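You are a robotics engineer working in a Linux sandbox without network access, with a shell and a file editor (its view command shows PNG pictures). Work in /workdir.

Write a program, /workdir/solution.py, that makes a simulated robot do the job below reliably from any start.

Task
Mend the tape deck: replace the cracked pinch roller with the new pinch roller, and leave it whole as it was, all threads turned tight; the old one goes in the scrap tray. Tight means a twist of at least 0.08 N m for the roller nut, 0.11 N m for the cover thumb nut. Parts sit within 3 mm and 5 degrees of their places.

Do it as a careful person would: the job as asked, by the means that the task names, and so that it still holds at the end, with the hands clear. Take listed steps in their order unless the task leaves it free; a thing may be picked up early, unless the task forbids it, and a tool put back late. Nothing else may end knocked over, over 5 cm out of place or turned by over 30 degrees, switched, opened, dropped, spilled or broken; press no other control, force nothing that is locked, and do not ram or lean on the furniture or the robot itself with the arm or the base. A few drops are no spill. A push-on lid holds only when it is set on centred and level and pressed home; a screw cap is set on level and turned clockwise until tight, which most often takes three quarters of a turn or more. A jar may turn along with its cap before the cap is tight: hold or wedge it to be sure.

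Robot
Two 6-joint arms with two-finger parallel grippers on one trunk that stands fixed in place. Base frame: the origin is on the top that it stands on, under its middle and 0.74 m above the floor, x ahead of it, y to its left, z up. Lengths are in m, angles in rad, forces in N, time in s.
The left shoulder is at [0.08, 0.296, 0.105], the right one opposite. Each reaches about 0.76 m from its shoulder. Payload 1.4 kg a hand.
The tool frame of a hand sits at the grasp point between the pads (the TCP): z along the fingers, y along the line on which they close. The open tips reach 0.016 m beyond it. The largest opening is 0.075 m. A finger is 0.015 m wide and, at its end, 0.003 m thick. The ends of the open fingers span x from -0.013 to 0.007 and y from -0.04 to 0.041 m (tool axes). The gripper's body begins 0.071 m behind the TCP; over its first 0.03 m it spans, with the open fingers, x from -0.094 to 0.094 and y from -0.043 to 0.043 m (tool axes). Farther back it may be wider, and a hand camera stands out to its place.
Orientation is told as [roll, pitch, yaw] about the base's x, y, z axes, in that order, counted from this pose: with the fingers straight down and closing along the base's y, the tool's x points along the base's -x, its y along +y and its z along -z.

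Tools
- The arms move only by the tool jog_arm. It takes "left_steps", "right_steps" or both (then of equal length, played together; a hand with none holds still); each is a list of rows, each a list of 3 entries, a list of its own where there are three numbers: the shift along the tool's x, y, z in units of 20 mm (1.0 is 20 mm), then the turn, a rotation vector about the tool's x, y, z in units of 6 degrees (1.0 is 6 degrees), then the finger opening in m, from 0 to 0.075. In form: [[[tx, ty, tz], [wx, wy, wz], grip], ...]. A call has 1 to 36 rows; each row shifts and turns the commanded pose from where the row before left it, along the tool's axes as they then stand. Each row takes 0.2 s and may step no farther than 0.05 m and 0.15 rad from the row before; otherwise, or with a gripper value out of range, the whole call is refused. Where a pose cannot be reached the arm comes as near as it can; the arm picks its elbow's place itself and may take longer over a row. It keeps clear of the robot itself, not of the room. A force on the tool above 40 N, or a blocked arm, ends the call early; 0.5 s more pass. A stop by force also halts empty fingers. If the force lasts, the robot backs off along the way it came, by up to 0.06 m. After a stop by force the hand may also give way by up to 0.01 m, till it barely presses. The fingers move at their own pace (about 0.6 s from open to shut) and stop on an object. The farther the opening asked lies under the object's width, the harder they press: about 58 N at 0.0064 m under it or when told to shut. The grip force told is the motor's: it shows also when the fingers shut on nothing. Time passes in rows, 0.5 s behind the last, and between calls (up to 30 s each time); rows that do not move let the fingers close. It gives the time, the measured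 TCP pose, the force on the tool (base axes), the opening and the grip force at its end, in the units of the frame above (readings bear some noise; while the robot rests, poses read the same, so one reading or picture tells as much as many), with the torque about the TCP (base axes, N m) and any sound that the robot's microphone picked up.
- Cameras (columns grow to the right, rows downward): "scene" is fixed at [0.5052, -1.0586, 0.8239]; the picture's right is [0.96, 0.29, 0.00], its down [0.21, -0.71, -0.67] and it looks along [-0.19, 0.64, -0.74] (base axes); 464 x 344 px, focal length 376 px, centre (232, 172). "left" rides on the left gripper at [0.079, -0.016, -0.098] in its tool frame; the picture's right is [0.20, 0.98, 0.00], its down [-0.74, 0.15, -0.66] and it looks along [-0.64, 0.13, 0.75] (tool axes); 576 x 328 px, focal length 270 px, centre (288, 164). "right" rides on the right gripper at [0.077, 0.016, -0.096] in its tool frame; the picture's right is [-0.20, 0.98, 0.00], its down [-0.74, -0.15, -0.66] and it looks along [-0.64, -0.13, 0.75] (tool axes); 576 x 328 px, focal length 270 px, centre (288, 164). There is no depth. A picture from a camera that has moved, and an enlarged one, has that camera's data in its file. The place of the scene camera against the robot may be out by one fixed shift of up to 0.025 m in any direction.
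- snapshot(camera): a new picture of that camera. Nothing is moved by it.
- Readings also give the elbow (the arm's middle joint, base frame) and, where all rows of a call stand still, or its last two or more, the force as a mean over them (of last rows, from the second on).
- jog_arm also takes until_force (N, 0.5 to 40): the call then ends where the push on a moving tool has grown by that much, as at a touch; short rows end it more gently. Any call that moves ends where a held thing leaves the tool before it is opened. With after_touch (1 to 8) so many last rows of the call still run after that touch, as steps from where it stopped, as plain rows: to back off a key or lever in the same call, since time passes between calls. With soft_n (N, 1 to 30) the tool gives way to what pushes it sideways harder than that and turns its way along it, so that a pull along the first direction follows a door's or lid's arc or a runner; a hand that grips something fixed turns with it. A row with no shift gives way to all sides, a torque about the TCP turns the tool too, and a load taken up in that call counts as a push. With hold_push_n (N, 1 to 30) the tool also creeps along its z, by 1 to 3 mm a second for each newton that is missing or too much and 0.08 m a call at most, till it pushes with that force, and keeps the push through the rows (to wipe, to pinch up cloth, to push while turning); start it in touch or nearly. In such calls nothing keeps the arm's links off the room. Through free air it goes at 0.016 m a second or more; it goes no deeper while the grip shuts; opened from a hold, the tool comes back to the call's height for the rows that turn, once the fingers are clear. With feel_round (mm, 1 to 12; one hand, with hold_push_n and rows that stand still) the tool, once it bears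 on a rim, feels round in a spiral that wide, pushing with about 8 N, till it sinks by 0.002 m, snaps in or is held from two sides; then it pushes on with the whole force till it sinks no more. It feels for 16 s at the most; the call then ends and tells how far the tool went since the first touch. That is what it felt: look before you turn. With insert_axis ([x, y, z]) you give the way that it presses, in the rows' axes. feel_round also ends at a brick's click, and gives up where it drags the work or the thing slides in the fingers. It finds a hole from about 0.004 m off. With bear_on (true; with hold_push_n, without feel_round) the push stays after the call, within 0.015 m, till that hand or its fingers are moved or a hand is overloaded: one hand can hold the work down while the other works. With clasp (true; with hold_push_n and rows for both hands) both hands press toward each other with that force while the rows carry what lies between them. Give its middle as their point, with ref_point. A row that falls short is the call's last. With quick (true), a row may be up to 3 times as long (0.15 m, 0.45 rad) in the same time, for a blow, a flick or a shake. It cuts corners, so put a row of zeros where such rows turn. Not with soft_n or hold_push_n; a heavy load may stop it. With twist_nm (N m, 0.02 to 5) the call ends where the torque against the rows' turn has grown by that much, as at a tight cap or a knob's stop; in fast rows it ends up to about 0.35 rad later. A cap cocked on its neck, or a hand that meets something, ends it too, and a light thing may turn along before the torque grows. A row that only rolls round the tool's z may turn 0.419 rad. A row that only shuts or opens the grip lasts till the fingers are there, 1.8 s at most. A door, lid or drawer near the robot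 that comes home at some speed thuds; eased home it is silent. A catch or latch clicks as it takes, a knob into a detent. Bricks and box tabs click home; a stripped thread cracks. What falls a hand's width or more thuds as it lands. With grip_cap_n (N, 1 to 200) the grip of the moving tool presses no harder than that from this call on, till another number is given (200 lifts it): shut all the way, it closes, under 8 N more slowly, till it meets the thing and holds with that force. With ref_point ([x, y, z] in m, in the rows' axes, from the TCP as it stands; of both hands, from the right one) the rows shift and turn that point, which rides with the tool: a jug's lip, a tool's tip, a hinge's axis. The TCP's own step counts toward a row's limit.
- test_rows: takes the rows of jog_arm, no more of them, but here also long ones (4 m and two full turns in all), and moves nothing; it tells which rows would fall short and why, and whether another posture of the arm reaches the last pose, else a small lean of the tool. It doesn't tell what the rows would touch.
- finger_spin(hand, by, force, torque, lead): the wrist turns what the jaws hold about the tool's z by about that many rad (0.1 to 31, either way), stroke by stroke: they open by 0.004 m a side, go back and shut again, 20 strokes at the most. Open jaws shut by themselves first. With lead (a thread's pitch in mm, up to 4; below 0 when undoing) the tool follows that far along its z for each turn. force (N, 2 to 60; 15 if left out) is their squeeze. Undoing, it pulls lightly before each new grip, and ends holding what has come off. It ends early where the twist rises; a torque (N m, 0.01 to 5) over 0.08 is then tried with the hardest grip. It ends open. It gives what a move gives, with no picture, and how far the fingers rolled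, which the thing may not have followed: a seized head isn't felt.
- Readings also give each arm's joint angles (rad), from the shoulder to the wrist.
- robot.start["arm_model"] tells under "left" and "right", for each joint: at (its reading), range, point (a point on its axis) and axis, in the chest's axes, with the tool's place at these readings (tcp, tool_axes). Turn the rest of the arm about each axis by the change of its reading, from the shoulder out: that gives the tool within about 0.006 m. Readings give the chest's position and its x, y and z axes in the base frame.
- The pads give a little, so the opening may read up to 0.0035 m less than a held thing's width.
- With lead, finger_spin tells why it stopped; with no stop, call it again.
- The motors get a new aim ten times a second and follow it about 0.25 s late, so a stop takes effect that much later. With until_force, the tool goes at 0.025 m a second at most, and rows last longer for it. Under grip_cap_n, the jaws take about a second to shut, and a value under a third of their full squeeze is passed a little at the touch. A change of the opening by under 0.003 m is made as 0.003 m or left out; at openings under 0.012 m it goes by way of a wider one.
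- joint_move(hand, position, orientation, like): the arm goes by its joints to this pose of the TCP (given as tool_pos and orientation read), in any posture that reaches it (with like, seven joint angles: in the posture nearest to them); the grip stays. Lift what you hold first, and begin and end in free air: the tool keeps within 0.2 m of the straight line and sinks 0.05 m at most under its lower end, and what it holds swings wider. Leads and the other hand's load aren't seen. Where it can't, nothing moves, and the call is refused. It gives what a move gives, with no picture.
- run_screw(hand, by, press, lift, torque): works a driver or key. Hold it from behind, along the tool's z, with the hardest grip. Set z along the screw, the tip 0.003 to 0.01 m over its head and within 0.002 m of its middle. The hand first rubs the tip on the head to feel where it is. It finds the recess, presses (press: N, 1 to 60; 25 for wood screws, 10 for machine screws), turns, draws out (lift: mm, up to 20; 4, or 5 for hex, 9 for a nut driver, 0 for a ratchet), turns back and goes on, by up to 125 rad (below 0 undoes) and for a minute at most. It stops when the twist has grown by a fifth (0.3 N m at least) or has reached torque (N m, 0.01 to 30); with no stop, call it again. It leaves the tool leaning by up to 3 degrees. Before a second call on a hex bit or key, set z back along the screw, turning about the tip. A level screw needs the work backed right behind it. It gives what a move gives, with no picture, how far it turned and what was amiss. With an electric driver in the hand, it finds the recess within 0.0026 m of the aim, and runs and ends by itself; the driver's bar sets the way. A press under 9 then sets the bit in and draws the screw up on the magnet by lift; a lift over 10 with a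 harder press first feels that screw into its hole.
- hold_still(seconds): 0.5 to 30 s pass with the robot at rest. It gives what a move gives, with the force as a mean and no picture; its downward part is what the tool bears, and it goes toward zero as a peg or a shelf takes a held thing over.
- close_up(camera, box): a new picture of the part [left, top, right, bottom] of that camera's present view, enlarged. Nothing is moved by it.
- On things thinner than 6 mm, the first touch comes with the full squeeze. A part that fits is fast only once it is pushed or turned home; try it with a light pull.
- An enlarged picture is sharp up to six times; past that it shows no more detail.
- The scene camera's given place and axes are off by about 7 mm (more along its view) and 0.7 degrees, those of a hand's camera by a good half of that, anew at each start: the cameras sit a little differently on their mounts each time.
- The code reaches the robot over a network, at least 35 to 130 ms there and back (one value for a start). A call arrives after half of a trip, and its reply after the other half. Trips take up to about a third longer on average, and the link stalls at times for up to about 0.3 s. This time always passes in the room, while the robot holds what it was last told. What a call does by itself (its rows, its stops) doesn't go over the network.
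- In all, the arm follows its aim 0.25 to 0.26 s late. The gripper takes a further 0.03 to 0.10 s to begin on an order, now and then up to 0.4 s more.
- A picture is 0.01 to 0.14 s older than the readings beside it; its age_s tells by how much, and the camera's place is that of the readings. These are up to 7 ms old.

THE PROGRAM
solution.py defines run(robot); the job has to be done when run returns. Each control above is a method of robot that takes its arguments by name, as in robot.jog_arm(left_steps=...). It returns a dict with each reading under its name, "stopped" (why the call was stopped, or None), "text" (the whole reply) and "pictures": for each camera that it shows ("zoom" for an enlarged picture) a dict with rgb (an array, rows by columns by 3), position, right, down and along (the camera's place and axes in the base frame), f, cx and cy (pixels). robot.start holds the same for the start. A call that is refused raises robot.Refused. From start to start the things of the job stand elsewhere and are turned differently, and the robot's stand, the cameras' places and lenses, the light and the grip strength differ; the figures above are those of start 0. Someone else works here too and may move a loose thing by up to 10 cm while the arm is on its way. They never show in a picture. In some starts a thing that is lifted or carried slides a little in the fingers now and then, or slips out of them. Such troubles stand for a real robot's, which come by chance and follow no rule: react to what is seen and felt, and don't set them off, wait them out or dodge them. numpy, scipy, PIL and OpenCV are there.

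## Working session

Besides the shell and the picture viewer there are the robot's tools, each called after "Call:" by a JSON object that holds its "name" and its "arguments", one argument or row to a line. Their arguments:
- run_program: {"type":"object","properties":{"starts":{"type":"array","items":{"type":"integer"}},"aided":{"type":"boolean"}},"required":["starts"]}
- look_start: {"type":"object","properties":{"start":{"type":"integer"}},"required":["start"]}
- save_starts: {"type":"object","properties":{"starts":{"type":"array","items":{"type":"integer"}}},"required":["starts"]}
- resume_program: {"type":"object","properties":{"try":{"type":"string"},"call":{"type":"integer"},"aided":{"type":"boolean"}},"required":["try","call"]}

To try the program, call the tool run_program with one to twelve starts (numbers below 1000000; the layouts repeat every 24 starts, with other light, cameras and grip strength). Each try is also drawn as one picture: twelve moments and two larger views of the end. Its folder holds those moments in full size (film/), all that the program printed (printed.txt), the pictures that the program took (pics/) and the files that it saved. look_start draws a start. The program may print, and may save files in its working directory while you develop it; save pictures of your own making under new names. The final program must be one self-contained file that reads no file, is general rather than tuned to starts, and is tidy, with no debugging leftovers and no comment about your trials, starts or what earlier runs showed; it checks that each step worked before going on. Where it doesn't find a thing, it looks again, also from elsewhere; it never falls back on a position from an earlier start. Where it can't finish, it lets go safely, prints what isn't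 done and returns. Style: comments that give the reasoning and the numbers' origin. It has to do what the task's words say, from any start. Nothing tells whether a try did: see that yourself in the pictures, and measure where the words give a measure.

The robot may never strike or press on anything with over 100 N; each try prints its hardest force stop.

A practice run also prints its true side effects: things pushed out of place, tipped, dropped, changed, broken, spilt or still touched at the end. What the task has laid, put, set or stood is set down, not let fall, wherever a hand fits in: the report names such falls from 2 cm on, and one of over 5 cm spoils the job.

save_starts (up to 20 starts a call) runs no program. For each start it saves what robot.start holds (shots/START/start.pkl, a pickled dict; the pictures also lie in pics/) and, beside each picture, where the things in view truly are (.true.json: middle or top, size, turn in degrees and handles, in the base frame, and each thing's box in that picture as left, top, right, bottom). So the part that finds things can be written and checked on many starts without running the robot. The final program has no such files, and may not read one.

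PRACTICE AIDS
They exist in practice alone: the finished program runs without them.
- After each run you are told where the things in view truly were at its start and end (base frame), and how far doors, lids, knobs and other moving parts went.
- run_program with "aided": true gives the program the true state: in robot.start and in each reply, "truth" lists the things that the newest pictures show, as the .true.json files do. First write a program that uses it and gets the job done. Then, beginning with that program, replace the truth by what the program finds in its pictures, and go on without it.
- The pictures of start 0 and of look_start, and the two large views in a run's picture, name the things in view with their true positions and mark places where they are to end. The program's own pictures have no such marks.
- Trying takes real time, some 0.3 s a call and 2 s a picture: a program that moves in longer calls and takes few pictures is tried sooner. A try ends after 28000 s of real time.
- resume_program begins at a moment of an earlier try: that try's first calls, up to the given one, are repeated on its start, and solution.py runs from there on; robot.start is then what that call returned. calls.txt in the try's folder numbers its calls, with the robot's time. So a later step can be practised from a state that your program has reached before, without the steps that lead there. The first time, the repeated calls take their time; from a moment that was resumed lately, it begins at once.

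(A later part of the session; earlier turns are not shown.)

View /workdir/runs/021_start0/film.png

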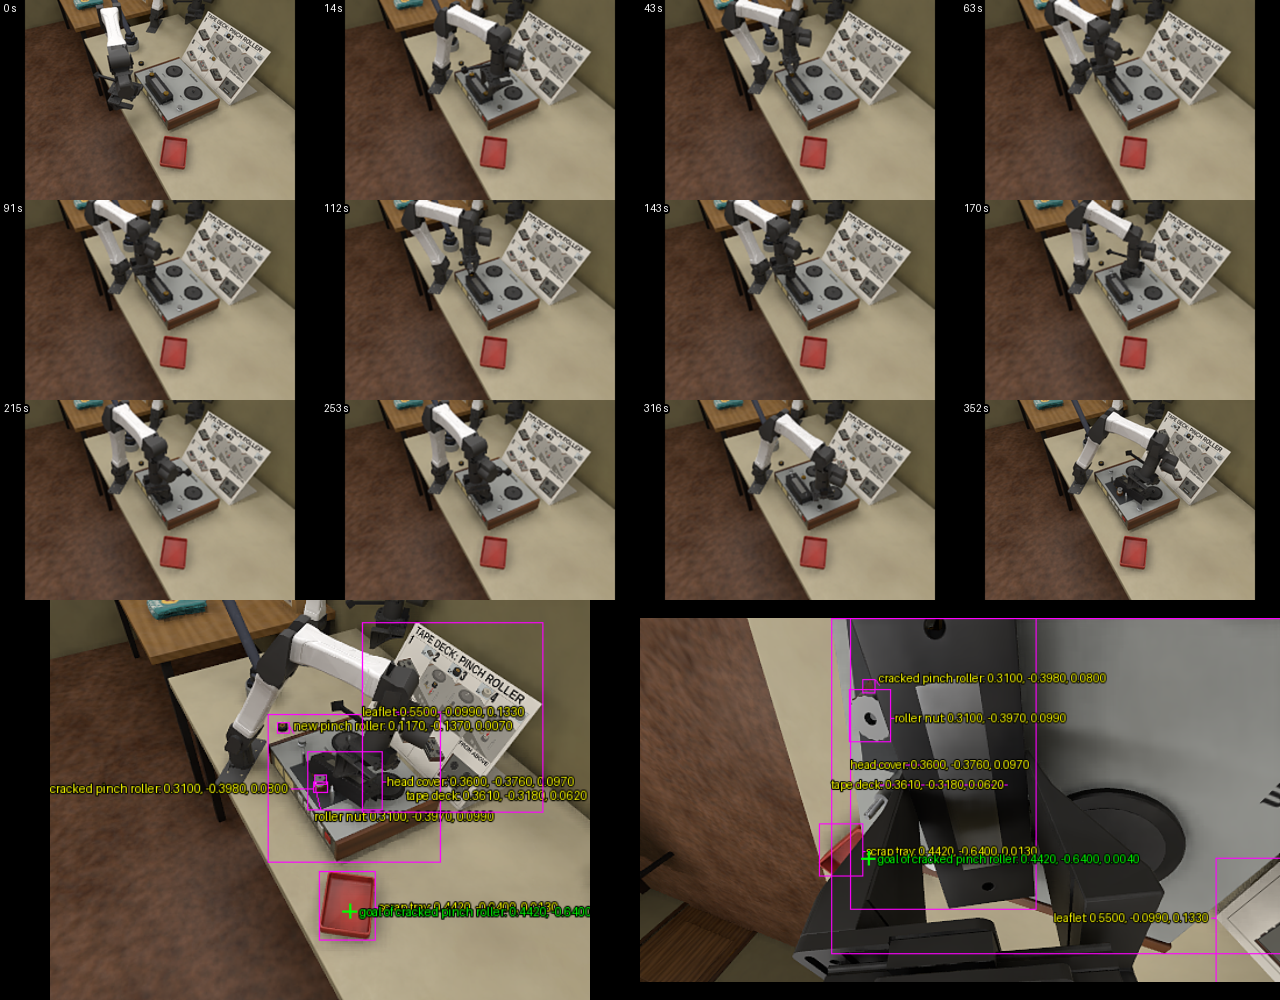

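```bash
cd /workdir && sed -n '/===== 4/,/===== 10/p' runs/021_start8/trace.txt | grep -v -E "back err|turned [0-9]" | cut -c1-170
```

```text
[144 333s] ===== 4 take off the cover
[146 337s]   look 0.95 147 [ 1.7 -1.2 -0.2] [ 0.3 -0.3  0.1]
[146 337s]   search head cover 0.79 [  2.   0. 110.]
[146 337s]   fit head cover 0.93 145/174 [ 0.3 -0.1 68.9] d [-1.7 -0.1 -0.1] [ 0.  -0.   0.1]
[148 341s]   look 1.00 34 [-0.2  0.1  0.2] [-0.  -0.  -0.1]
[149 342s] at head cover err [-0.6 -0.1 -0.3] yaw -0.3 tilt [-1.3 -0.4] F 0.5 0.0 -0.4 M -0.01 0.02 -0.01 w 70.8 0.0
[151 344s]   look 1.00 24 [ 0.4 -0.7  0.3] [ 0.1 -0.1 -0.2]
[151 344s]   fit head cover 0.65 55/174 [-0.  -0.8 68.9] d [-0.3 -0.7  0. ] [-0.  0.  0.]
[151 344s] holds p [-0.2 -0.7 90.9] yaw -0.3 tilt [-1.1 -0.3] F 0.0 0.4 -0.9 M -0.03 -0.02 0.01 w 55.6 21.4 held [-0.   0.3 22. ]
[152 348s] slid p [ -1.8   1.2 151.4] yaw -0.2 tilt [-1.5  0.2] F -0.2 -0.3 -0.7 M 0.01 -0.01 -0.03 w 55.6 22.0 [-1.9  1.7 -0.6]
[154 351s]   look 0.96 96 [-0.8  1.6 -0.4] [-0.5 -0.1  0.1]
[154 351s]   fit head cover 0.99 84/174 [ 0.   0.4 22.1] d [0.  0.  0.1] [-0.  0.  0.]
[155 353s] down p [ -1.8 133.6  89.5] yaw 89.7 tilt [ 0.3 -1.4] F 1.4 0.5 0.3 M 0.01 0.09 -0.03 w 55.6 21.8 [-1.6  1.7 -1.1]
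[157 354s]   look 1.00 77 [ 0.2 -0.3  0.1] [-0.1 -0.  -0.1]
[157 354s]   search head cover 0.56 [ -1.6 134.7 109.5]
[157 354s]   fit head cover 0.94 99/174 [ -1.6 133.4  68. ] d [-0.  -1.3 -0.5] [ 0.  0. -0.]
[157 354s] STATE s4 real 774
[157 354s] ===== 5 take off the roller nut
[159 358s]   look 0.86 115 [-0.1 -0.8  0.3] [ 0.4  0.2 -0.1]
[159 358s]   search roller nut 0.89 [ 20.5  -3.5 105. ]
[160 358s]   fit roller nut 0.86 71/83 [19.8 -3.9 93.7] d [-0.7 -0.4  0. ] [-0.  0. -0.]
[162 361s]   look 0.85 64 [-0.3  0.4 -0.3] [ 0.1 -0.1  0.1]
[165 364s] at roller nut err [-0.3  0.6  0.5] yaw 25.0 tilt [-1.5 -0.5] F 0.9 -0.4 -0.5 M -0.01 0.01 0.01 w 37.6 0.0
[227 506s] pull 0.3 err [0.1 0.2 0.3] yaw -98.7 tilt [-3.3 -1.8] F 1.7 -1.6 -1.1 M 0.12 0.06 -0.01 w 23.2 22.9
[238 527s] pull 8.4 err [-2.3 -0.6  8.4] yaw -97.7 tilt [-4.7 -4.2] F -2.2 -0.5 -0.3 M 0.01 0.03 0.01 w 22.8 22.4
[239 528s] slid p [ 16.5  -1.3 123.4] yaw -96.9 tilt [-5.1 -2. ] F 0.4 -0.6 -0.9 M -0.02 -0.01 0.0 w 22.8 22.5 [-1.7  1.7 -1.4]
[240 528s] chose room 12 lean 6 roll -9
[242 533s]   look 0.94 102 [-0.4 -0.1 -0.1] [0.2 0.3 0.1]
[243 533s]   fit roller nut 0.98 65/83 [ 1.9 -0.5 16.8] d [ 1.8  0.3 -0. ] [-0. -0.  0.]
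[243 533s]   fit roller nut 0.98 65/83 [ 1.6 -0.6 17. ] d [1.5 0.3 0.2] [-0.  -0.5  0. ]
[244 535s] down p [117.7 -11.5  85.8] yaw 7.8 tilt [ 3.9 -3.8] F 1.1 -1.3 2.4 M 0.02 0.05 0.04 w 22.8 22.9 [-0.7  2.9  0.2]
[246 536s]   look 0.97 94 [-0.2  1.9  0.4] [0.  0.  0.2]
[246 536s]   search roller nut 0.65 [116.8  -9.6  79.8]
[247 536s]   fit roller nut 0.70 57/83 [116.3  -9.8  68.5] d [-0.5 -0.2 -0. ] [-0.  0. -0.]
[247 536s] STATE s5 real 1142
[247 536s] ===== 6 take off the spacer
[249 540s]   look 0.97 217 [ 0.  -1.3 -0.5] [-0.2 -0.1 -0.3]
[249 540s]   search spacer 0.86 [20.5 -3.5 93.4]
[250 540s]   fit spacer 0.91 72/79 [20.  -4.  86.6] d [-0.5 -0.5 -0. ] [-0.  0. -0.]
[252 542s]   look 0.95 154 [ 0.5 -0.4  0.1] [-0.  -0.1 -0. ]
[257 548s] at spacer err [-0.5 -0.1 -0.3] yaw 91.2 tilt [-5.8 -1.5] F -0.3 -0.5 -0.2 M 0.0 0.0 0.01 w 34.8 0.0
[259 549s]   look 0.96 159 [ 0.2 -0.1  0.1] [ 0. -0. -0.]
[260 549s]   fit spacer 0.83 52/79 [19.6 -3.9 86.5] d [-0.4  0.1 -0. ] [-0. -0.  0.]
[260 549s] holds p [ 19.3  -3.5 104.3] yaw 91.3 tilt [-5.7 -1.5] F -0.8 -0.9 0.1 M 0.01 -0.01 0.02 w 20.0 22.9 held [-1.3  0.2 17.7]
[261 552s] slid p [ 17.5  -0.8 128.4] yaw 91.2 tilt [-6.  -1.6] F 0.6 0.3 -0.1 M -0.03 0.0 -0.01 w 20.0 22.6 [-1.8  2.6  2.7]
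[262 552s] chose room 9 lean 6 roll 11
[264 556s]   look 0.95 104 [ 0.7  1.4 -0. ] [-0.2  0.1  0.1]
[265 556s]   fit spacer 0.95 60/79 [-1.4  0.2 17.7] d [-0.1 -0.   0. ] [0.  0.  0.1]
[266 559s] down p [118.1  75.7  86.2] yaw 40.1 tilt [-4.5  2.7] F -0.3 -0.2 1.0 M -0.01 -0.02 0.0 w 20.0 22.5 [-1.8  3.4 -0.1]
[268 560s]   look 0.96 98 [ 0.5 -0.   0.1] [ 0.  -0.1 -0.1]
[268 560s]   search spacer 0.97 [118.7  75.9  75.3]
[269 560s]   fit spacer 0.95 75/79 [118.5  75.7  68.4] d [-0.2 -0.2 -0.1] [-0.  0.  0.]
[269 560s] STATE s6 real 1175
[269 560s] ===== 7 put the cracked roller in the scrap tray
[272 564s]   look 0.97 100 [-0.7 -2.3 -0.7] [-0.2  0.4 -0. ]
[272 564s]   tray 0.75 [281.4 -72.2  14. ] 108
[275 567s]   look 0.96 135 [-0.7  1.7  0.7] [ 0.2 -0.2  0.2]
[275 567s]   tray 1.90 [301.2 -62.9  14. ] 24
[277 570s]   look 0.96 199 [-0.4 -0.3 -0.1] [ 0.2 -0.1 -0.1]
[277 570s]   search cracked roller 0.73 [20.  -4.  86.5]
[278 570s]   fit cracked roller 0.90 108/120 [20.1 -3.9 73.4] d [ 0.1  0.  -0.1] [-0.  0.  0.]
[280 572s]   look 0.94 133 [ 0.3 -0.1 -0. ] [ 0.  -0.2  0. ]
[288 581s] at cracked roller err [ 0.1 -0.1  0.8] yaw 91.9 tilt [-7.1 -1.8] F -0.3 0.0 0.9 M -0.03 0.01 0.02 w 47.2 0.0
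[290 583s]   look 0.94 143 [0.5 0.3 0.2] [-0.1 -0.2 -0.1]
[291 583s]   fit cracked roller 0.84 84/120 [19.8 -3.7 73.4] d [-0.3  0.3 -0. ] [-0.  0.  0.]
[291 583s] holds p [19.5 -3.6 92.6] yaw 91.9 tilt [-7.1 -1.8] F -0.3 -0.1 -0.5 M -0.01 -0.02 -0.05 w 31.2 22.5 held [-2.3  0.3 19.1]
[292 587s] slid p [ 19.7  -2.  129.3] yaw 92.2 tilt [-7.9 -2.3] F -1.5 -0.2 -0.3 M -0.03 0.04 0.03 w 31.2 22.8 [0.3 1.3 2.1]
[293 587s] chose room 28 lean 0 roll 110
[295 592s]   tray 1.11 [298.2 -50.9  14. ] 18
[296 596s] in tray err [-0.3  4.1  2.1] yaw 115.5 tilt [ 0.2 -0.6] F 0.6 -0.8 1.2 M 0.01 -0.01 0.0 w 31.2 22.2
[299 598s]   search cracked roller 0.72 [289.9 -55.8  17. ]
[300 598s]   fit cracked roller 0.76 91/120 [290.3 -57.1   5.3] d [ 0.3 -1.3  1.3] [-0.  0. -0.]
[300 598s] STATE s7 real 1224
[300 598s] ===== 8 put on the new roller
[300 598s] HUNT new roller
[303 607s]   look 0.00 0 [0. 0. 0.] [0. 0. 0.]
[303 607s]   search new roller 0.95 [-282.5   41.2   13. ]
[303 607s]   search new roller 0.13 [-178.5  160.2   81.5]
[303 607s]   search new roller 0.00 [-128.5  146.2   86.5]
[303 607s]   search new roller -1.00 [-575.5 -199.8  122. ]
[304 607s]   fit new roller 0.93 135/145 [-282.9   41.4    0. ] d [-0.4  0.3  0. ] [ 0. -0. -0.]
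[305 607s] chose room 14 lean 0 roll 0
[307 612s]   look 0.00 0 [0. 0. 0.] [0. 0. 0.]
[307 612s]   search new roller 0.94 [-282.9   41.4   13. ]
[308 612s]   fit new roller 0.92 133/145 [-282.4   39.9    3.1] d [ 0.5 -1.5  3.1] [0. 0. 0.]
[313 618s] at new roller err [-0.5 -0.2  0.4] yaw 110.7 tilt [-2.  -0.3] F -1.1 -1.2 -0.9 M 0.0 0.0 0.0 w 46.4 0.0
[316 620s]   fit new roller 0.86 104/145 [-282.3   38.6    3.9] d [ 0.1 -1.3  0.8] [-0.  0. -0.]
[316 620s] holds p [-282.7   39.8   21.7] yaw 110.7 tilt [-2.  -0.3] F -1.0 -1.0 0.3 M -0.02 0.0 -0.02 w 30.8 21.9 held [ 0.7 -0.1 17.8]
[318 626s]   look 0.96 196 [-0.8  0.1 -0. ] [0.1 0.2 0.1]
[319 626s]   fit new roller 0.69 84/145 [ 0.7 -0.1 17.7] d [ 0.   0.1 -0. ] [-0.  -0.  -0.1]
[321 628s]   look 0.96 187 [-0.1  0.6 -0.1] [ 0.1 -0.   0.2]
[322 628s]   fit new roller 0.70 85/145 [ 0.7 -0.1 17.7] d [ 0.  0. -0.] [-0.  -0.  -0.1]
[322 628s]   lined [-0.1 -4.4 -2.2] [-0.2  0.1 -0.6]
[333 638s]   look 0.96 168 [ 0.9 -0.6 -0.1] [ 0.1 -0.2 -0.2]
[334 638s]   fit new roller 0.89 108/145 [ 0.7 -0.  17.7] d [-0.   0.  -0.1] [-0.  -0.  -0.1]
[334 638s]   lined [ 0.7 -1.2  0.5] [ 6.   0.4 -0.8]
[345 649s]   look 0.98 165 [0.6 0.4 0.1] [ 0.  -0.1 -0.1]
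[346 649s]   fit new roller 0.84 102/145 [ 0.8 -0.  17.6] d [ 0.   0.  -0.1] [-0.  -0.  -0.1]
[346 649s]   lined [ 0.8 -0.5  0.8] [11.5  0.7 -0.9]
[357 660s]   look 0.84 136 [-0.2 -0.2 -0.4] [-0.2  0.   0. ]
[358 660s]   fit new roller 0.88 107/145 [ 0.8 -0.  17.5] d [ 0.   0.  -0.1] [-0.  -0.  -0.1]
[358 660s]   lined [ 1.  -0.   1.1] [16.7  2.2 -1.2]
[369 671s]   look 0.79 127 [0.  0.2 0. ] [-0.  -0.  -0.1]
[370 671s]   fit new roller 0.93 112/145 [ 0.8 -0.  17.4] d [ 0.  0. -0.] [-0.  -0.  -0.1]
[370 671s]   lined [ 0.9 -1.6  1. ] [22.9  3.2 -1.6]
[381 684s] sunk p [ 18.7   6.8 114.9] yaw 88.9 tilt [-31.5  -2.9] F -2.3 0.2 -0.6 M 0.0 -0.05 0.03 w 30.8 21.8 [-0.4  1.  -1.5]
[382 687s] slid p [21.1 -1.4 98.5] yaw 89.2 tilt [-2.6 -0.9] F -1.6 -0.6 0.9 M -0.02 -0.04 0.02 w 30.8 21.9 [ 1.7 -0.   9.6]
[383 688s] slid p [21.  -1.7 90.5] yaw 89.4 tilt [-3.1  0.5] F -0.6 -1.1 2.9 M 0.01 0.01 0.01 w 30.8 22.1 [-0.5 -0.4  3.6]
[385 689s]   look 0.93 126 [-1.3 -0.6  0.5] [-0.1  0.3  0.1]
[386 689s]   fit new roller 0.56 81/145 [19.4 -3.7 73.5] d [-0.6  0.3  0. ] [-0. -0. -0.]
[386 689s] STATE s8 real 1355
[386 689s] ===== 9 put on the spacer
[387 689s] chose room 6 lean 0 roll 10
[389 694s]   look 0.97 119 [1.1 1.2 0.1] [-0.1  0.   0.1]
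[389 694s]   search spacer 0.96 [119.   75.2  75.2]
[390 694s]   fit spacer 0.96 76/79 [118.4  75.6  68.4] d [-0.7  0.4 -0.1] [-0.  0. -0.]
[392 696s]   look 0.96 105 [-0.3 -0.6 -0.2] [0. 0. 0.]
[399 703s] at spacer err [0.2 0.7 0.3] yaw 40.5 tilt [-6.7  1.6] F -2.8 -0.2 -1.1 M 0.0 0.0 0.05 w 35.6 0.1
[401 705s]   look 0.92 95 [ 1.8 -1.2 -0.1] [-0.2 -0.1 -0.3]
[402 705s]   fit spacer 0.98 62/79 [119.6  74.7  68.4] d [ 1.2 -0.9 -0. ] [-0.  0.  0.]
[402 705s] holds p [119.6  76.   86.8] yaw 40.2 tilt [-6.8  1.5] F 0.0 -1.0 0.6 M 0.0 -0.03 -0.02 w 20.0 22.4 held [-0.9  0.4 18.5]
[404 709s]   look 0.96 190 [-2.8  0.7  0.1] [0.4 0.1 0.2]
[405 709s]   fit spacer 0.92 58/79 [-1.   0.3 18.5] d [-0. -0. -0.] [ 0.  -0.   0.1]
[407 710s]   look 0.96 174 [0.1 0.2 0.1] [ 0.  -0.1 -0. ]
[408 710s]   fit spacer 0.97 61/79 [-1.   0.4 18.5] d [ 0.  0. -0.] [0. 0. 0.]
[408 710s]   lined [ 0.4 -5.3 -1.8] [-0.  -0.1 -0.2]
[419 721s]   look 0.93 159 [ 0.9  0.3 -0.2] [ 0.  -0.2 -0.1]
[420 721s]   fit spacer 0.98 62/79 [-1.   0.3 18.4] d [ 0.  -0.  -0.1] [ 0.  -0.   0.5]
[420 721s]   lined [-0.5 -0.4 -0.6] [10.2  0.2 -0.7]
[431 732s]   look 0.80 137 [ 0.3  0.3 -0.2] [-0.1 -0.1 -0.1]
[432 732s]   fit spacer 0.97 62/79 [-1.   0.3 18.4] d [ 0.   0.  -0.1] [ 0.  -0.   0.4]
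[432 732s]   lined [-0.1 -0.3 -2.3] [19.3  1.6 -0. ]
[441 741s]    !! jog_arm {'right hand out of reach, approached as far as the arm can': 'row 1 (row 1: joint 4 at its end (1 is at the shoulder); short by 0.003 m and 0.03
[443 742s]   look 0.73 119 [0.2 0.1 0.1] [-0.1 -0.1 -0. ]
[444 742s]   fit spacer 0.95 61/79 [-0.8  0.3 18.3] d [ 0.1  0.  -0. ] [ 0.  -0.   0.5]
[444 742s]   lined [-3.2  1.4 -3.6] [29.5  3.5 -0.1]
[455 753s]   look 0.73 126 [-0.7  0.9  0.8] [0.1 0.1 0.3]
[456 753s]   fit spacer 0.97 62/79 [-0.8  0.3 18.3] d [ 0. -0. -0.] [ 0.  -0.   0.5]
[456 753s]   lined [-10.5  -7.7  -3.4] [30.7  0.7 -2. ]
[467 766s] sunk p [ 51.7  36.1 120.2] yaw 98.8 tilt [-34.   -7.9] F -1.1 -0.8 7.3 M 0.66 -0.19 0.1 w 20.0 22.3 [33.7 30.5  2.8]
[468 768s] slid p [ 54.4  28.6 126.1] yaw 98.8 tilt [-6.4 -5.5] F -0.6 0.1 -0.3 M -0.01 0.0 0.0 w 20.0 21.7 [2.  0.9 0.9]
[470 772s]   look 0.97 184 [-1.2 -0.9 -0.6] [ 0.1  0.3 -0. ]
[471 772s]   fit spacer 0.97 61/79 [-0.9  0.3 18.2] d [-0.1  0.  -0.1] [ 0.  -0.   0.5]
[471 772s]   lined [-1.4 -0.1  0. ] [ 1.2  0.1 -0.2]
[481 782s]   look 0.97 178 [ 0.6 -1.2  0.5] [ 0.  -0.  -0.2]
[482 782s]   fit spacer 0.98 62/79 [-0.8  0.4 18.1] d [ 0.1  0.  -0.1] [ 0.  -0.   0.6]
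[482 782s]   lined [-0.7  1.5 -0.3] [3.6 0.7 0.4]
[493 792s]   look 0.97 178 [ 0.6  0.3 -0.3] [-0.1 -0.2  0. ]
[494 792s]   fit spacer 1.00 63/79 [-0.8  0.3 18.1] d [ 0.  -0.  -0.1] [ 0.  -0.   0.5]
[494 792s]   lined [-1.5  0.5 -0.3] [ 6.1  1.4 -1. ]
[505 803s]   look 0.96 174 [ 0.   0.1 -0. ] [ 0.1 -0.  -0. ]
[506 803s]   fit spacer 1.00 63/79 [-0.8  0.3 18. ] d [ 0.   0.  -0.1] [ 0.  -0.   0.5]
[506 803s]   lined [-0.4 -0.1 -0.7] [ 8.   1.9 -0.3]
[507 805s] sunk p [ 19.7  -1.  112.6] yaw 95.8 tilt [-15.4  -4.6] F -0.2 -0.1 -0.3 M 0.04 0.01 -0.05 w 20.0 22.2 [ 0.7 -1.  -6.9]
[508 808s] slid p [ 21.   -3.6 104.8] yaw 96.1 tilt [-6.7 -4.5] F -0.3 0.6 -0.4 M -0.02 -0.01 -0.02 w 20.0 22.1 [1.3 0.  2.2]
[510 809s]   look 0.97 169 [-1.1  0.6 -0. ] [-0.1  0.2  0.2]
[511 809s]   fit spacer 0.91 72/79 [20.7 -4.1 86.3] d [ 0.7 -0.1 -0.3] [-0.  0.  0.]
[511 809s] STATE s9 real 1566
[511 809s] ===== 10 screw on the roller nut
```

```bash
cd /workdir && cat tmp/lib.py tmp/tile.py
```

```text
import glob,pickle,sys,time,os
for f in sorted(glob.glob('/workdir/src/[0-6]*.py')): exec(compile(open(f).read(),f,'exec'))
np.set_printoptions(precision=2, suppress=True, linewidth=200)
def log(*a): print(*a)
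def show(*a): pass
class Unpick(pickle.Unpickler):
    def persistent_load(s,p): return None if p=='robot' else globals()[p]
def loadstate(f): return Unpick(open('/workdir/runs/'+f+'.pkl','rb')).load()[0]
def load(run): return pickle.load(open(f'/workdir/runs/{run}/log.pkl','rb'))
def views(L,idx):
    out=[]
    for i in idx:
        n,k,r=L[i];P,tv,op=r['state'];out.append((tv@inverse(P),Picture(list(r['pictures'].values())[0]),tv,op))
    return out
def multi(x0,make,pics,reaches=(10,6,4,3),least=6):
    x=np.array(x0,float)
    for reach in reaches:
        obs=[]
        for view,p,tv,op in pics:
            s=make(x,inverse(view)[:3,3]);ok=p.shows(view,s[:,:3],p.mask(tv,hand_solids(op)))
            if ok.sum()<3:continue
            px,nr=p.normals(view,s);o,c=p.edges(px,nr,s[:,9],reach);ok&=c>least
            obs.append((view,p,ok,(px+o[:,None]*nr)[ok],nr[ok],inverse(view)[:3,3]))
        f=lambda x:np.concatenate([((p.project(v,make(x,e)[ok,:3])-g)*n).sum(1) for v,p,ok,g,n,e in obs])
        r=least_squares(f,x,loss='cauchy',f_scale=reach/4);x=r.x
    return x,round(np.median(np.abs(r.fun)),2),len(r.fun)
def overlay(pics,shapes,name,cols=3,fx=1.0):
    ims=[]
    for view,p,tv,op in pics:
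        im=cv2.resize((255*(p.rgb[...,::-1]/255)**.6).astype(np.uint8),None,fx=fx,fy=fx,interpolation=cv2.INTER_CUBIC)
        for s in shapes:
            for u in (p.project(view,s[:,:3])+.5)*fx-.5:cv2.circle(im,tuple(np.round(u).astype(int).tolist()),1,(0,255,0),-1)
        ims.append(cv2.resize(im,(int(576*fx),int(328*fx))))
    while len(ims)%cols: ims.append(0*ims[0])
    cv2.imwrite(name,np.vstack([np.hstack(ims[i:i+cols]) for i in range(0,len(ims),cols)]))
import sys,cv2,numpy as np
# usage: tile.py out cols scale files...
out,cols,sc=sys.argv[1],int(sys.argv[2]),float(sys.argv[3])
ims=[cv2.imread(f) for f in sys.argv[4:]]
H=max(i.shape[0] for i in ims);W=max(i.shape[1] for i in ims)
L=[]
for f,i in zip(sys.argv[4:],ims):
    c=np.zeros((H,W,3),np.uint8);c[:i.shape[0],:i.shape[1]]=i
    c=cv2.resize(c,None,fx=sc,fy=sc,interpolation=cv2.INTER_CUBIC if sc>1 else cv2.INTER_AREA)
    cv2.putText(c,f.split('/')[-1][:-4],(3,14),0,0.5,(0,255,255),1);L.append(c)
while len(L)%cols:L.append(L[0]*0)
cv2.imwrite(out,np.vstack([np.hstack(L[i:i+cols]) for i in range(0,len(L),cols)]))
```

```bash
cd /workdir && sed -n '/===== 10/,$p' runs/021_start8/trace.txt | grep -v -E "  look|fit .* (0\.[789]|1\.0)" | cut -c1-190 | head -150
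```

```text
[511 809s] ===== 10 screw on the roller nut
[512 809s] chose room 11 lean 0 roll -30
[515 816s]   search roller nut 0.86 [115.8 -10.3  79.8]
[521 822s] at roller nut err [ 0.3  0.3 -0.5] yaw -12.9 tilt [-0.3  0.5] F -0.5 -0.4 0.0 M -0.01 0.02 0.0 w 39.2 0.0
[524 823s] holds p [116.8 -10.3  85.9] yaw -13.1 tilt [-0.4  0.6] F 1.4 -0.6 0.9 M -0.01 0.04 0.02 w 22.4 20.8 held [ 0.4  0.1 17.4]
[530 829s]   lined [-0.7 -2.4 -1.5] [-0.1  0.4 -0.2]
[542 840s]   lined [-0.5  0.6 -1.1] [ 1.2  0.3 -0.3]
[547 843s]   lined [-0.1 -0.2  0.4] [ 1.1 -0.1 -0.3]
[548 846s] sunk p [ 20.3  -2.8 117. ] yaw 54.5 tilt [-2.4  0.8] F -1.6 -0.3 0.2 M -0.03 -0.05 -0.01 w 22.4 22.2 [-0.1  0.1 -2.4]
[549 847s] slid p [ 20.5  -2.7 117. ] yaw 54.3 tilt [-1.1 -0.6] F -0.2 -1.6 1.2 M 0.16 0.05 -0.12 w 22.4 22.1 [0.6 0.5 1.9]
[554 853s] back err [1.  3.  1.1] yaw 147.6 tilt [ 0.7 -0.7] F -0.9 -0.3 0.1 M -0.01 0.0 0.0 w 38.4 0.1
[557 854s] [('roller nu', [0.31, -0.397, 0.105], -67.0, 0)]
[559 864s] turned -0.68 err [-0.5 -1.2 -0.7] yaw -98.8 tilt [ 0.1 -0.3] F -0.3 -0.3 -0.4 M 0.05 0.07 0.03 w 22.8 15.7
[561 869s] back err [-0.   2.3 -0.2] yaw 147.7 tilt [ 0.6 -0.5] F -0.4 1.1 -0.6 M -0.03 -0.01 0.02 w 38.0 0.0
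[564 871s] [('roller nu', [0.31, -0.397, 0.104], 46.0, 0)]
[566 880s] turned -0.68 err [-0.6  0.2  0.1] yaw -98.7 tilt [ 0.8 -0.3] F -1.5 0.5 0.5 M 0.01 0.03 0.02 w 23.2 15.5
[568 886s] back err [0.4 2.1 2.6] yaw 147.7 tilt [ 0.7 -0.9] F -0.7 -0.2 0.1 M -0.01 0.02 0.02 w 38.0 0.0
[571 887s] [('roller nu', [0.31, -0.397, 0.103], 160.0, 0)]
[573 894s] turned -0.68 err [-0.6  1.2 -2.1] yaw -98.5 tilt [ 0.6 -1.1] F -0.7 -0.4 -0.1 M 0.06 0.06 0.0 w 23.2 16.9
[575 900s] back err [-0.   1.9  1.6] yaw 147.7 tilt [ 0.6 -0.7] F -0.8 0.0 -0.1 M 0.0 -0.03 0.02 w 38.0 0.0
[578 901s] [('roller nu', [0.31, -0.397, 0.103], -85.0, 0)]
[580 909s] turned -0.68 err [-0.6 -0.1 -0.5] yaw -98.6 tilt [ 0.8 -0.1] F 0.2 0.6 0.7 M -0.04 0.0 -0.02 w 22.4 15.0
[582 914s] back err [-0.2  1.6  1.2] yaw 147.6 tilt [ 0.6 -0.7] F -0.1 -0.1 -0.3 M 0.01 0.0 0.05 w 38.4 0.1
[585 916s]   fit roller nut 0.69 57/83 [19.8 -3.9 97. ] d [ 0.  -0.  -0.2] [0. 0. 0.]
[585 916s] [('roller nu', [0.31, -0.397, 0.102], 35.0, 0)]
[587 923s] turned -0.68 err [-0.3  1.5 -0.2] yaw -98.7 tilt [ 0.9 -0.2] F -0.4 0.2 0.8 M -0.04 -0.02 0.02 w 22.4 15.5
[589 929s] back err [ 0.6  2.2 -0.3] yaw 147.8 tilt [ 0.5 -0.7] F -0.6 0.8 -0.3 M 0.02 -0.01 0.02 w 38.4 0.2
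[592 930s]   fit roller nut 0.63 52/83 [19.9 -4.  96.3] d [ 0.1 -0.1  0. ] [ 0.  0. -0.]
[592 930s] [('roller nu', [0.31, -0.397, 0.101], 146.0, 0)]
[594 938s] turned -0.68 err [-0.7  0.8 -0.4] yaw -98.6 tilt [1.1 0.1] F -0.4 -0.3 1.3 M 0.04 -0.02 0.0 w 22.8 15.2
[596 944s] back err [ 0.2  1.4 -0.2] yaw 147.6 tilt [ 0.5 -0.7] F 0.4 -0.5 -0.4 M -0.01 0.0 0.01 w 37.6 0.1
[598 944s] [('roller nu', [0.31, -0.397, 0.101], -100.0, 0)]
[600 951s] turned -0.68 err [-0.9  0.3  0.2] yaw -98.4 tilt [1.3 0. ] F -0.2 0.0 0.8 M -0.06 -0.07 0.02 w 23.2 14.2
[602 957s] back err [0.5 1.6 0.4] yaw 147.6 tilt [ 0.6 -0.7] F -0.2 -0.6 0.8 M 0.02 0.0 0.01 w 38.0 0.1
[605 958s] [('roller nu', [0.31, -0.397, 0.1], 13.0, 0)]
[607 965s] turned -0.68 err [-0.4  1.8  0.7] yaw -98.7 tilt [1.1 0.2] F -1.4 0.6 1.1 M 0.06 -0.05 0.01 w 23.2 16.6
[609 971s] back err [0.9 1.1 1.4] yaw 147.6 tilt [ 0.6 -1. ] F 1.1 -0.2 1.2 M 0.03 -0.03 0.02 w 38.0 0.1
[611 971s] [('roller nu', [0.31, -0.397, 0.099], 127.0, 0)]
[613 978s]    !! jog_arm {'stopped': 'stopped in row 17 (right hand): the torque grew by the amount asked; the commanded pose is now the measured one'}
[613 978s] turned -0.57 err [-0.6  0.1  0.6] yaw -59.4 tilt [-0.3  0.4] F -0.1 1.6 0.8 M 0.02 0.03 -0.18 w 22.4 16.9
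[616 986s] back err [0.4 1.8 0.6] yaw 147.9 tilt [ 0.8 -0.3] F -1.1 0.2 0.1 M -0.02 -0.02 0.0 w 38.4 0.1
[619 987s] [('roller nu', [0.31, -0.397, 0.099], -66.0, 0)]
[621 992s] back err [-0.7  0.2 -1.3] yaw 54.4 tilt [0.1 0. ] F 0.7 0.0 -0.4 M 0.02 0.01 -0.03 w 38.4 0.1
[624 997s] wrench -1.1 deg -0.02 p [ 18.8  -3.4 110.5] yaw 53.2 tilt [0.3 0.2] F -0.3 -0.7 -0.5 M -0.02 0.03 -0.02 w 22.0 26.8
[626 1000s] wrench -0.9 deg 0.07 p [ 18.9  -3.4 110.5] yaw 52.2 tilt [0.3 0.3] F 0.6 0.7 0.2 M -0.09 0.01 0.07 w 22.0 27.3
[628 1004s] wrench -0.9 deg 0.10 p [ 19.   -3.4 110.5] yaw 51.3 tilt [0.4 0.3] F -0.3 1.0 -0.3 M -0.06 -0.02 0.1 w 22.0 27.3
[630 1007s] wrench -0.9 deg 0.08 p [ 19.   -3.3 110.5] yaw 50.4 tilt [0.4 0.2] F -0.4 0.3 -0.3 M -0.04 -0.03 0.08 w 22.0 26.2
[632 1010s] wrench -0.9 deg 0.09 p [ 19.   -3.3 110.6] yaw 49.5 tilt [0.6 0.2] F -0.8 0.5 0.1 M -0.02 -0.01 0.09 w 22.0 26.9
[634 1013s] wrench -0.9 deg 0.07 p [ 19.   -3.3 110.5] yaw 48.6 tilt [0.8 0.2] F -0.9 1.2 -0.1 M -0.05 0.0 0.07 w 22.0 27.0
[636 1017s] wrench -0.6 deg 0.12 p [ 19.2  -3.3 110.4] yaw 48.0 tilt [0.8 0.1] F 0.1 0.4 1.0 M 0.0 0.01 0.12 w 22.0 27.1
[638 1020s] wrench -0.8 deg 0.06 p [ 19.2  -3.3 110.6] yaw 47.2 tilt [1.  0.1] F -0.2 0.7 0.4 M -0.09 -0.03 0.06 w 22.0 26.9
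[640 1023s] wrench -0.6 deg 0.17 p [ 19.3  -3.3 110.6] yaw 46.6 tilt [1.  0.2] F -0.9 0.7 0.4 M -0.03 0.0 0.17 w 22.0 26.3
[642 1026s] wrench -0.7 deg 0.10 p [ 19.4  -3.3 110.6] yaw 45.8 tilt [1.1 0.2] F -0.2 0.4 0.3 M -0.12 0.05 0.1 w 22.0 26.6
[644 1030s] wrench -0.5 deg 0.16 p [ 19.4  -3.2 110.7] yaw 45.2 tilt [1.2 0.2] F -0.4 1.0 0.3 M -0.14 0.02 0.16 w 22.0 26.9
[646 1033s] wrench -0.2 deg 0.16 p [ 19.4  -3.2 110.7] yaw 44.9 tilt [1.2 0.2] F 0.6 1.1 0.7 M -0.08 -0.02 0.16 w 22.0 27.0
[648 1036s] wrench -0.2 deg 0.16 p [ 19.4  -3.2 110.7] yaw 44.7 tilt [1.3 0.1] F 0.3 0.4 -0.3 M -0.05 -0.03 0.16 w 22.0 27.9
[650 1040s] wrench -0.1 deg 0.23 p [ 19.4  -3.2 110.7] yaw 44.5 tilt [1.3 0.2] F -0.3 0.8 -0.2 M -0.01 -0.08 0.23 w 22.0 26.9
[651 1040s] STATE s10 real 2005
[651 1040s] ===== 11 put on the cover
[653 1043s]   search head cover 0.30 [ -8.6 133.4 109. ]
[653 1043s]   fit head cover 0.13 20/174 [ -8.8 136.   68. ] d [-0.1  2.6  0. ] [ 0.  -0.   1.9]
[653 1043s] HUNT head cover
[656 1048s]   search head cover 0.21 [  71.8 -122.4   41. ]
[656 1048s]   search head cover 0.46 [ 15.8 154.6 109.5]
[656 1048s]   search head cover 0.30 [-54.2 141.6 114.5]
[656 1048s]   search head cover -1.00 [-367.2 -226.4  150. ]
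[659 1071s]   search head cover 0.15 [-87.6 248.3  41. ]
[659 1071s]   search head cover 0.40 [ 16.4 152.3 109.5]
[659 1071s]   search head cover 0.30 [ 86.4 125.3 114.5]
[659 1071s]   search head cover -1.00 [-391.6 -198.7  150. ]
[662 1090s]   search head cover 0.13 [238.4 250.   41. ]
[662 1090s]   search head cover 0.54 [ 16.4 153.  109.5]
[662 1090s]   search head cover 0.24 [129.4 129.  114.5]
[662 1090s]   search head cover -1.00 [-298.6 -198.   150. ]
[664 1112s]   search head cover 0.77 [ 15.7 155.2 109.4]
[667 1118s] at head cover err [ 0.4 -0.3  0.2] yaw 89.5 tilt [0.2 0.1] F -0.2 0.1 0.7 M 0.02 0.04 0.02 w 71.6 0.1
[669 1119s] holds p [ 15.9 154.3  90.2] yaw 89.5 tilt [0.2 0.1] F 0.6 0.1 0.3 M -0.04 0.01 -0.03 w 55.6 21.8 held [-0.   0.1 22.4]
[671 1123s]   fit head cover 0.66 59/174 [-0.   0.1 22.4] d [0. 0. 0.] [-0.   0.  -0.1]
[673 1127s]   fit head cover 0.57 51/174 [-0.   0.1 22.5] d [-0.  -0.   0.1] [ 0. -0. -0.]
[673 1127s]   fit head cover 0.58 52/174 [ 1.   0.1 22.6] d [ 1.  -0.   0.1] [0.  1.1 0.5]
[673 1127s]   lined [-0.8 -0.2  0.3] [-0.5  0.  -0.2]
[677 1130s]   fit head cover 0.62 55/174 [-0.   0.1 22.4] d [0. 0. 0.] [-0.  0. -0.]
[677 1130s]   lined [ 0.1 -0.7  0.2] [-0.7 -0.2 -0.1]
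[679 1131s]   fit head cover 0.61 54/174 [-0.   0.1 22.4] d [ 0. -0.  0.] [-0.  0. -0.]
[679 1131s]   lined [ 0.  -0.6  0.2] [-0.7 -0.3 -0.1]
[683 1134s]   fit head cover 0.57 51/174 [-0.   0.1 22.5] d [-0.  -0.   0.1] [ 0. -0. -0.]
[683 1134s]   fit head cover 0.59 53/174 [-0.  -0.1 22.9] d [-0.  -0.2  0.4] [ 0.1  0.1 -0. ]
[683 1134s]   lined [-0.5  0.4  0.8] [-0.3 -0.2 -0.2]
[686 1137s]   fit head cover 0.59 53/174 [ 0.  -0.1 22.8] d [ 0.   0.  -0.1] [0.  0.  0.1]
[686 1137s]   lined [ 0.  -0.5  0.3] [-0.6 -0.3 -0. ]
[687 1139s] sunk p [ -0.2   0.8 103.7] yaw 0.4 tilt [0.3 1.3] F -0.8 -0.8 -0.9 M 0.02 -0.01 0.01 w 55.6 21.8 [-0.7  0.8 -4.1]
[688 1141s] slid p [ 0.8  1.2 90.4] yaw 0.3 tilt [ 0.6 -0.7] F 0.2 0.0 -0.4 M -0.05 0.0 -0.03 w 55.6 21.7 [1.8 0.6 0.6]
[690 1142s] STATE s11 real 2152
[690 1142s] ===== 12 screw on the left thumb nut
[691 1142s] chose room 5 lean 0 roll -10
[693 1146s]   search left thumb nut 0.90 [-66.2  64.3  81.5]
[697 1150s] at left thumb nut err [0.3 0.2 0.7] yaw 38.7 tilt [ 0.4 -0.2] F 0.0 0.7 1.1 M 0.02 0.01 0.01 w 38.8 0.1
[700 1151s] holds p [-65.7  64.7  87.1] yaw 38.8 tilt [0.4 0. ] F 0.2 -0.4 0.6 M -0.03 -0.02 -0.01 w 21.2 22.7 held [ 0.7  0.1 18.7]
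[706 1156s]   lined [-0.  -0.8  0.2] [-0.1  0.1 -0.3]
[710 1158s]   lined [ 0.1 -0.3  0. ] [-0.   0.1 -0.3]
[711 1161s] sunk p [-68.9   1.5 137.9] yaw 67.2 tilt [-0.9  1.7] F 0.4 -0.1 -0.9 M 0.0 -0.02 0.01 w 21.2 22.7 [-0.1  0.1 -3.8]
[712 1162s] slid p [-69.7   1.6 134.2] yaw 67.3 tilt [ 0.8 -0.2] F 0.5 -0.6 0.8 M 0.07 0.07 0.01 w 21.2 22.5 [-0.1  0.6  2.7]
[717 1169s] back err [ 0.2 -1.1  0.1] yaw 163.1 tilt [ 0.5 -0.5] F 0.2 -0.1 0.0 M -0.01 -0.02 0.01 w 37.2 0.0
[719 1169s] [('cover thu', [0.249, -0.331, 0.121], -14.0, 0), ('cover thu', [0.389, -0.381, 0.075], -58.0, 0)]
[721 1179s] turned -0.71 err [-0.4  0.2 -0.2] yaw -91.5 tilt [1.1 1.1] F 0.0 -0.3 -0.2 M -0.02 -0.1 0.04 w 22.0 16.4
[723 1185s] back err [ 1.3 -0.2 -0.2] yaw 163.1 tilt [ 0.4 -0.4] F 0.4 -0.6 0.6 M 0.0 0.01 0.01 w 36.8 0.1
[725 1185s] [('cover thu', [0.249, -0.331, 0.121], 90.0, 0), ('cover thu', [0.389, -0.381, 0.075], -58.0, 0)]
[727 1195s] turned -0.71 err [-0.2  1.7 -0.3] yaw -91.6 tilt [1.1 0.5] F 0.1 -0.1 0.1 M 0.0 -0.02 0.0 w 21.6 16.0
[729 1201s] back err [ 0.6  0.1 -0.1] yaw 163.1 tilt [ 0.4 -0.4] F 0.5 1.2 -0.3 M 0.01 0.02 0.02 w 36.8 0.0
[731 1201s] [('cover thu', [0.249, -0.331, 0.12], -167.0, 0), ('cover thu', [0.389, -0.381, 0.075], -58.0, 0)]
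[733 1208s] turned -0.71 err [-0.9  0.9 -0.2] yaw -91.6 tilt [1.  0.3] F -1.1 -0.3 0.8 M -0.05 -0.03 0.01 w 21.6 14.0
[735 1214s] back err [ 0.6 -0.9  0.9] yaw 163.2 tilt [ 0.6 -0.5] F -0.2 -0.3 0.4 M 0.0 0.03 -0.01 w 36.4 0.0
[737 1214s] [('cover thu', [0.249, -0.331, 0.12], -63.0, 0), ('cover thu', [0.389, -0.381, 0.075], -58.0, 0)]
[739 1222s] turned -0.71 err [-0.2  1.5  0.8] yaw -91.8 tilt [1.2 0.7] F -0.9 1.0 -0.4 M -0.12 -0.12 -0.04 w 21.6 16.0
[741 1228s] back err [ 0.1 -1.2 -0.7] yaw 163.2 tilt [ 0.5 -0.3] F 0.8 -1.0 0.5 M 0.0 -0.03 0.03 w 36.8 0.1
[743 1228s] [('cover thu', [0.249, -0.331, 0.119], 44.0, 0), ('cover thu', [0.389, -0.381, 0.075], -58.0, 0)]
[745 1236s] turned -0.71 err [-0.   0.4 -1. ] yaw -91.7 tilt [1.2 0.8] F -0.3 1.5 -0.2 M -0.11 -0.12 0.02 w 21.6 15.1
[747 1242s] back err [ 0.5 -1.4  0.3] yaw 163.2 tilt [ 0.4 -0.6] F 0.2 -0.4 -0.1 M -0.01 -0.01 0.07 w 36.4 0.1
[749 1242s] [('cover thu', [0.249, -0.331, 0.118], 151.0, 0), ('cover thu', [0.389, -0.381, 0.075], -58.0, 0)]
[751 1250s] turned -0.71 err [-0.5  0.9 -0.4] yaw -91.5 tilt [1.4 1. ] F -1.9 0.9 -0.3 M -0.04 -0.2 0.06 w 21.6 15.5
[753 1256s] back err [ 0.5 -0.7  0.5] yaw 163.2 tilt [ 0.6 -0.4] F -0.8 -0.5 0.1 M -0.01 0.0 0.02 w 36.4 0.0
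[755 1256s] [('cover thu', [0.249, -0.331, 0.118], -100.0, 0), ('cover thu', [0.389, -0.381, 0.075], -58.0, 0)]
[757 1264s] turned -0.71 err [-0.3  0.9  0.7] yaw -91.4 tilt [1.2 0.8] F 0.5 1.4 0.0 M -0.05 -0.05 0.02 w 21.6 15.1
[759 1270s] back err [ 0.  -1.4  1.3] yaw 163.1 tilt [ 0.4 -0.5] F 0.4 0.6 0.4 M -0.01 0.03 0.0 w 36.8 0.1
[761 1270s] [('cover thu', [0.249, -0.331, 0.117], 8.0, 0), ('cover thu', [0.389, -0.381, 0.075], -58.0, 0)]
[763 1277s] turned -0.71 err [-1.   0.9  0.9] yaw -91.8 tilt [1.1 1. ] F -0.2 0.0 -0.5 M -0.01 -0.05 -0.02 w 21.6 15.4
[765 1284s] back err [-0.1 -2.3  1.2] yaw 162.9 tilt [ 0.4 -0.5] F 0.1 0.2 0.9 M 0.04 0.03 0.02 w 36.8 0.1
[768 1284s] [('cover thu', [0.249, -0.331, 0.117], 115.0, 0), ('cover thu', [0.389, -0.381, 0.075], -58.0, 0)]
[770 1290s]    !! jog_arm {'stopped': 'stopped in row 13 (right hand): the torque grew by the amount asked; the commanded pose is now the measured one'}
[770 1290s] turned -0.40 err [-1.5  1.   0.2] yaw 19.1 tilt [-1.2 -0.6] F 0.8 0.4 1.0 M 0.04 -0.01 -0.13 w 21.6 15.6
[773 1298s] back err [-0.1  1.7 -0.9] yaw 163.2 tilt [ 0.6 -0.3] F -0.6 0.3 0.3 M 0.0 -0.02 0.0 w 36.8 0.1
[776 1299s] [('cover thu', [0.249, -0.331, 0.116], -24.0, 0), ('cover thu', [0.389, -0.381, 0.075], -58.0, 0)]
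[778 1304s] back err [ 0.4  2.2 -1.7] yaw 66.4 tilt [ 0.1 -0. ] F 0.1 0.5 -0.5 M 0.01 0.0 -0.02 w 36.8 0.1
[782 1310s] wrench -1.7 deg 0.05 p [-70.3   0.8 130.3] yaw 64.8 tilt [-0.2 -0.7] F -1.0 -0.4 -2.2 M 0.06 0.0 0.05 w 21.6 27.6
[784 1314s] wrench -1.4 deg -0.01 p [-70.1   1.  130.3] yaw 63.4 tilt [-0.2 -0.9] F 0.2 -0.1 0.3 M 0.05 0.08 -0.01 w 21.6 26.0
[786 1317s] wrench -1.7 deg -0.02 p [-69.6   0.9 130.2] yaw 61.7 tilt [-0.3 -1. ] F -1.3 -1.1 -0.9 M 0.01 0.03 -0.02 w 21.2 26.3
[788 1320s] wrench -1.3 deg 0.02 p [-69.9   1.3 130.2] yaw 60.4 tilt [-0.3 -1. ] F -0.5 -0.7 -0.7 M 0.16 0.11 0.02 w 21.2 25.7
[790 1324s] wrench -1.2 deg 0.08 p [-69.8   1.1 130.2] yaw 59.2 tilt [-0.4 -1.1] F -0.4 -0.7 -0.4 M 0.11 0.14 0.08 w 21.2 28.0
[792 1327s] wrench -1.2 deg 0.04 p [-69.6   0.8 130.3] yaw 57.9 tilt [-0.7 -1. ] F -0.2 -0.6 0.3 M 0.07 0.07 0.04 w 21.2 27.6
[794 1330s] wrench -0.8 deg 0.06 p [-69.7   1.  130.3] yaw 57.1 tilt [-0.8 -0.9] F -1.2 -1.3 -0.9 M 0.1 0.05 0.06 w 21.2 27.8
[796 1334s] wrench -0.8 deg 0.10 p [-69.6   0.7 130.3] yaw 56.3 tilt [-0.8 -0.9] F -0.1 0.1 0.0 M -0.01 0.08 0.1 w 21.2 27.5
[798 1337s] wrench -0.6 deg 0.12 p [-69.5   0.8 130.2] yaw 55.6 tilt [-0.8 -0.8] F -0.4 0.4 0.2 M 0.02 0.09 0.12 w 21.2 27.7
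[800 1340s] wrench -0.4 deg 0.10 p [-69.6   0.9 130.2] yaw 55.1 tilt [-1.  -0.9] F -1.1 -0.9 0.1 M -0.04 0.12 0.1 w 21.2 27.7
[802 1344s] wrench -0.2 deg 0.16 p [-69.9   1.3 130.3] yaw 54.8 tilt [-1.  -0.9] F -0.2 -2.0 -0.9 M 0.18 0.05 0.16 w 21.2 27.6
[804 1347s] wrench -0.6 deg 0.11 p [-69.6   1.1 130.3] yaw 54.1 tilt [-1.1 -0.8] F -0.4 -0.7 0.1 M 0.09 0.06 0.11 w 21.2 27.9
[806 1350s] wrench -0.3 deg 0.09 p [-69.6   0.9 130.3] yaw 53.7 tilt [-1.2 -0.9] F -0.6 -0.8 -0.6 M 0.15 -0.01 0.09 w 21.2 27.8
[808 1353s] wrench -0.2 deg 0.10 p [-69.8   1.4 130.3] yaw 53.4 tilt [-1.2 -1. ] F 0.0 -0.7 -0.4 M 0.16 -0.03 0.1 w 21.2 28.0
[810 1357s] wrench -0.3 deg 0.14 p [-69.8   1.4 130.3] yaw 53.0 tilt [-1.3 -1. ] F 0.2 -1.4 0.0 M 0.18 0.06 0.14 w 21.2 27.5
[811 1358s] Traceback (most recent call last):
  File "solution.py", line 1472, in run
```

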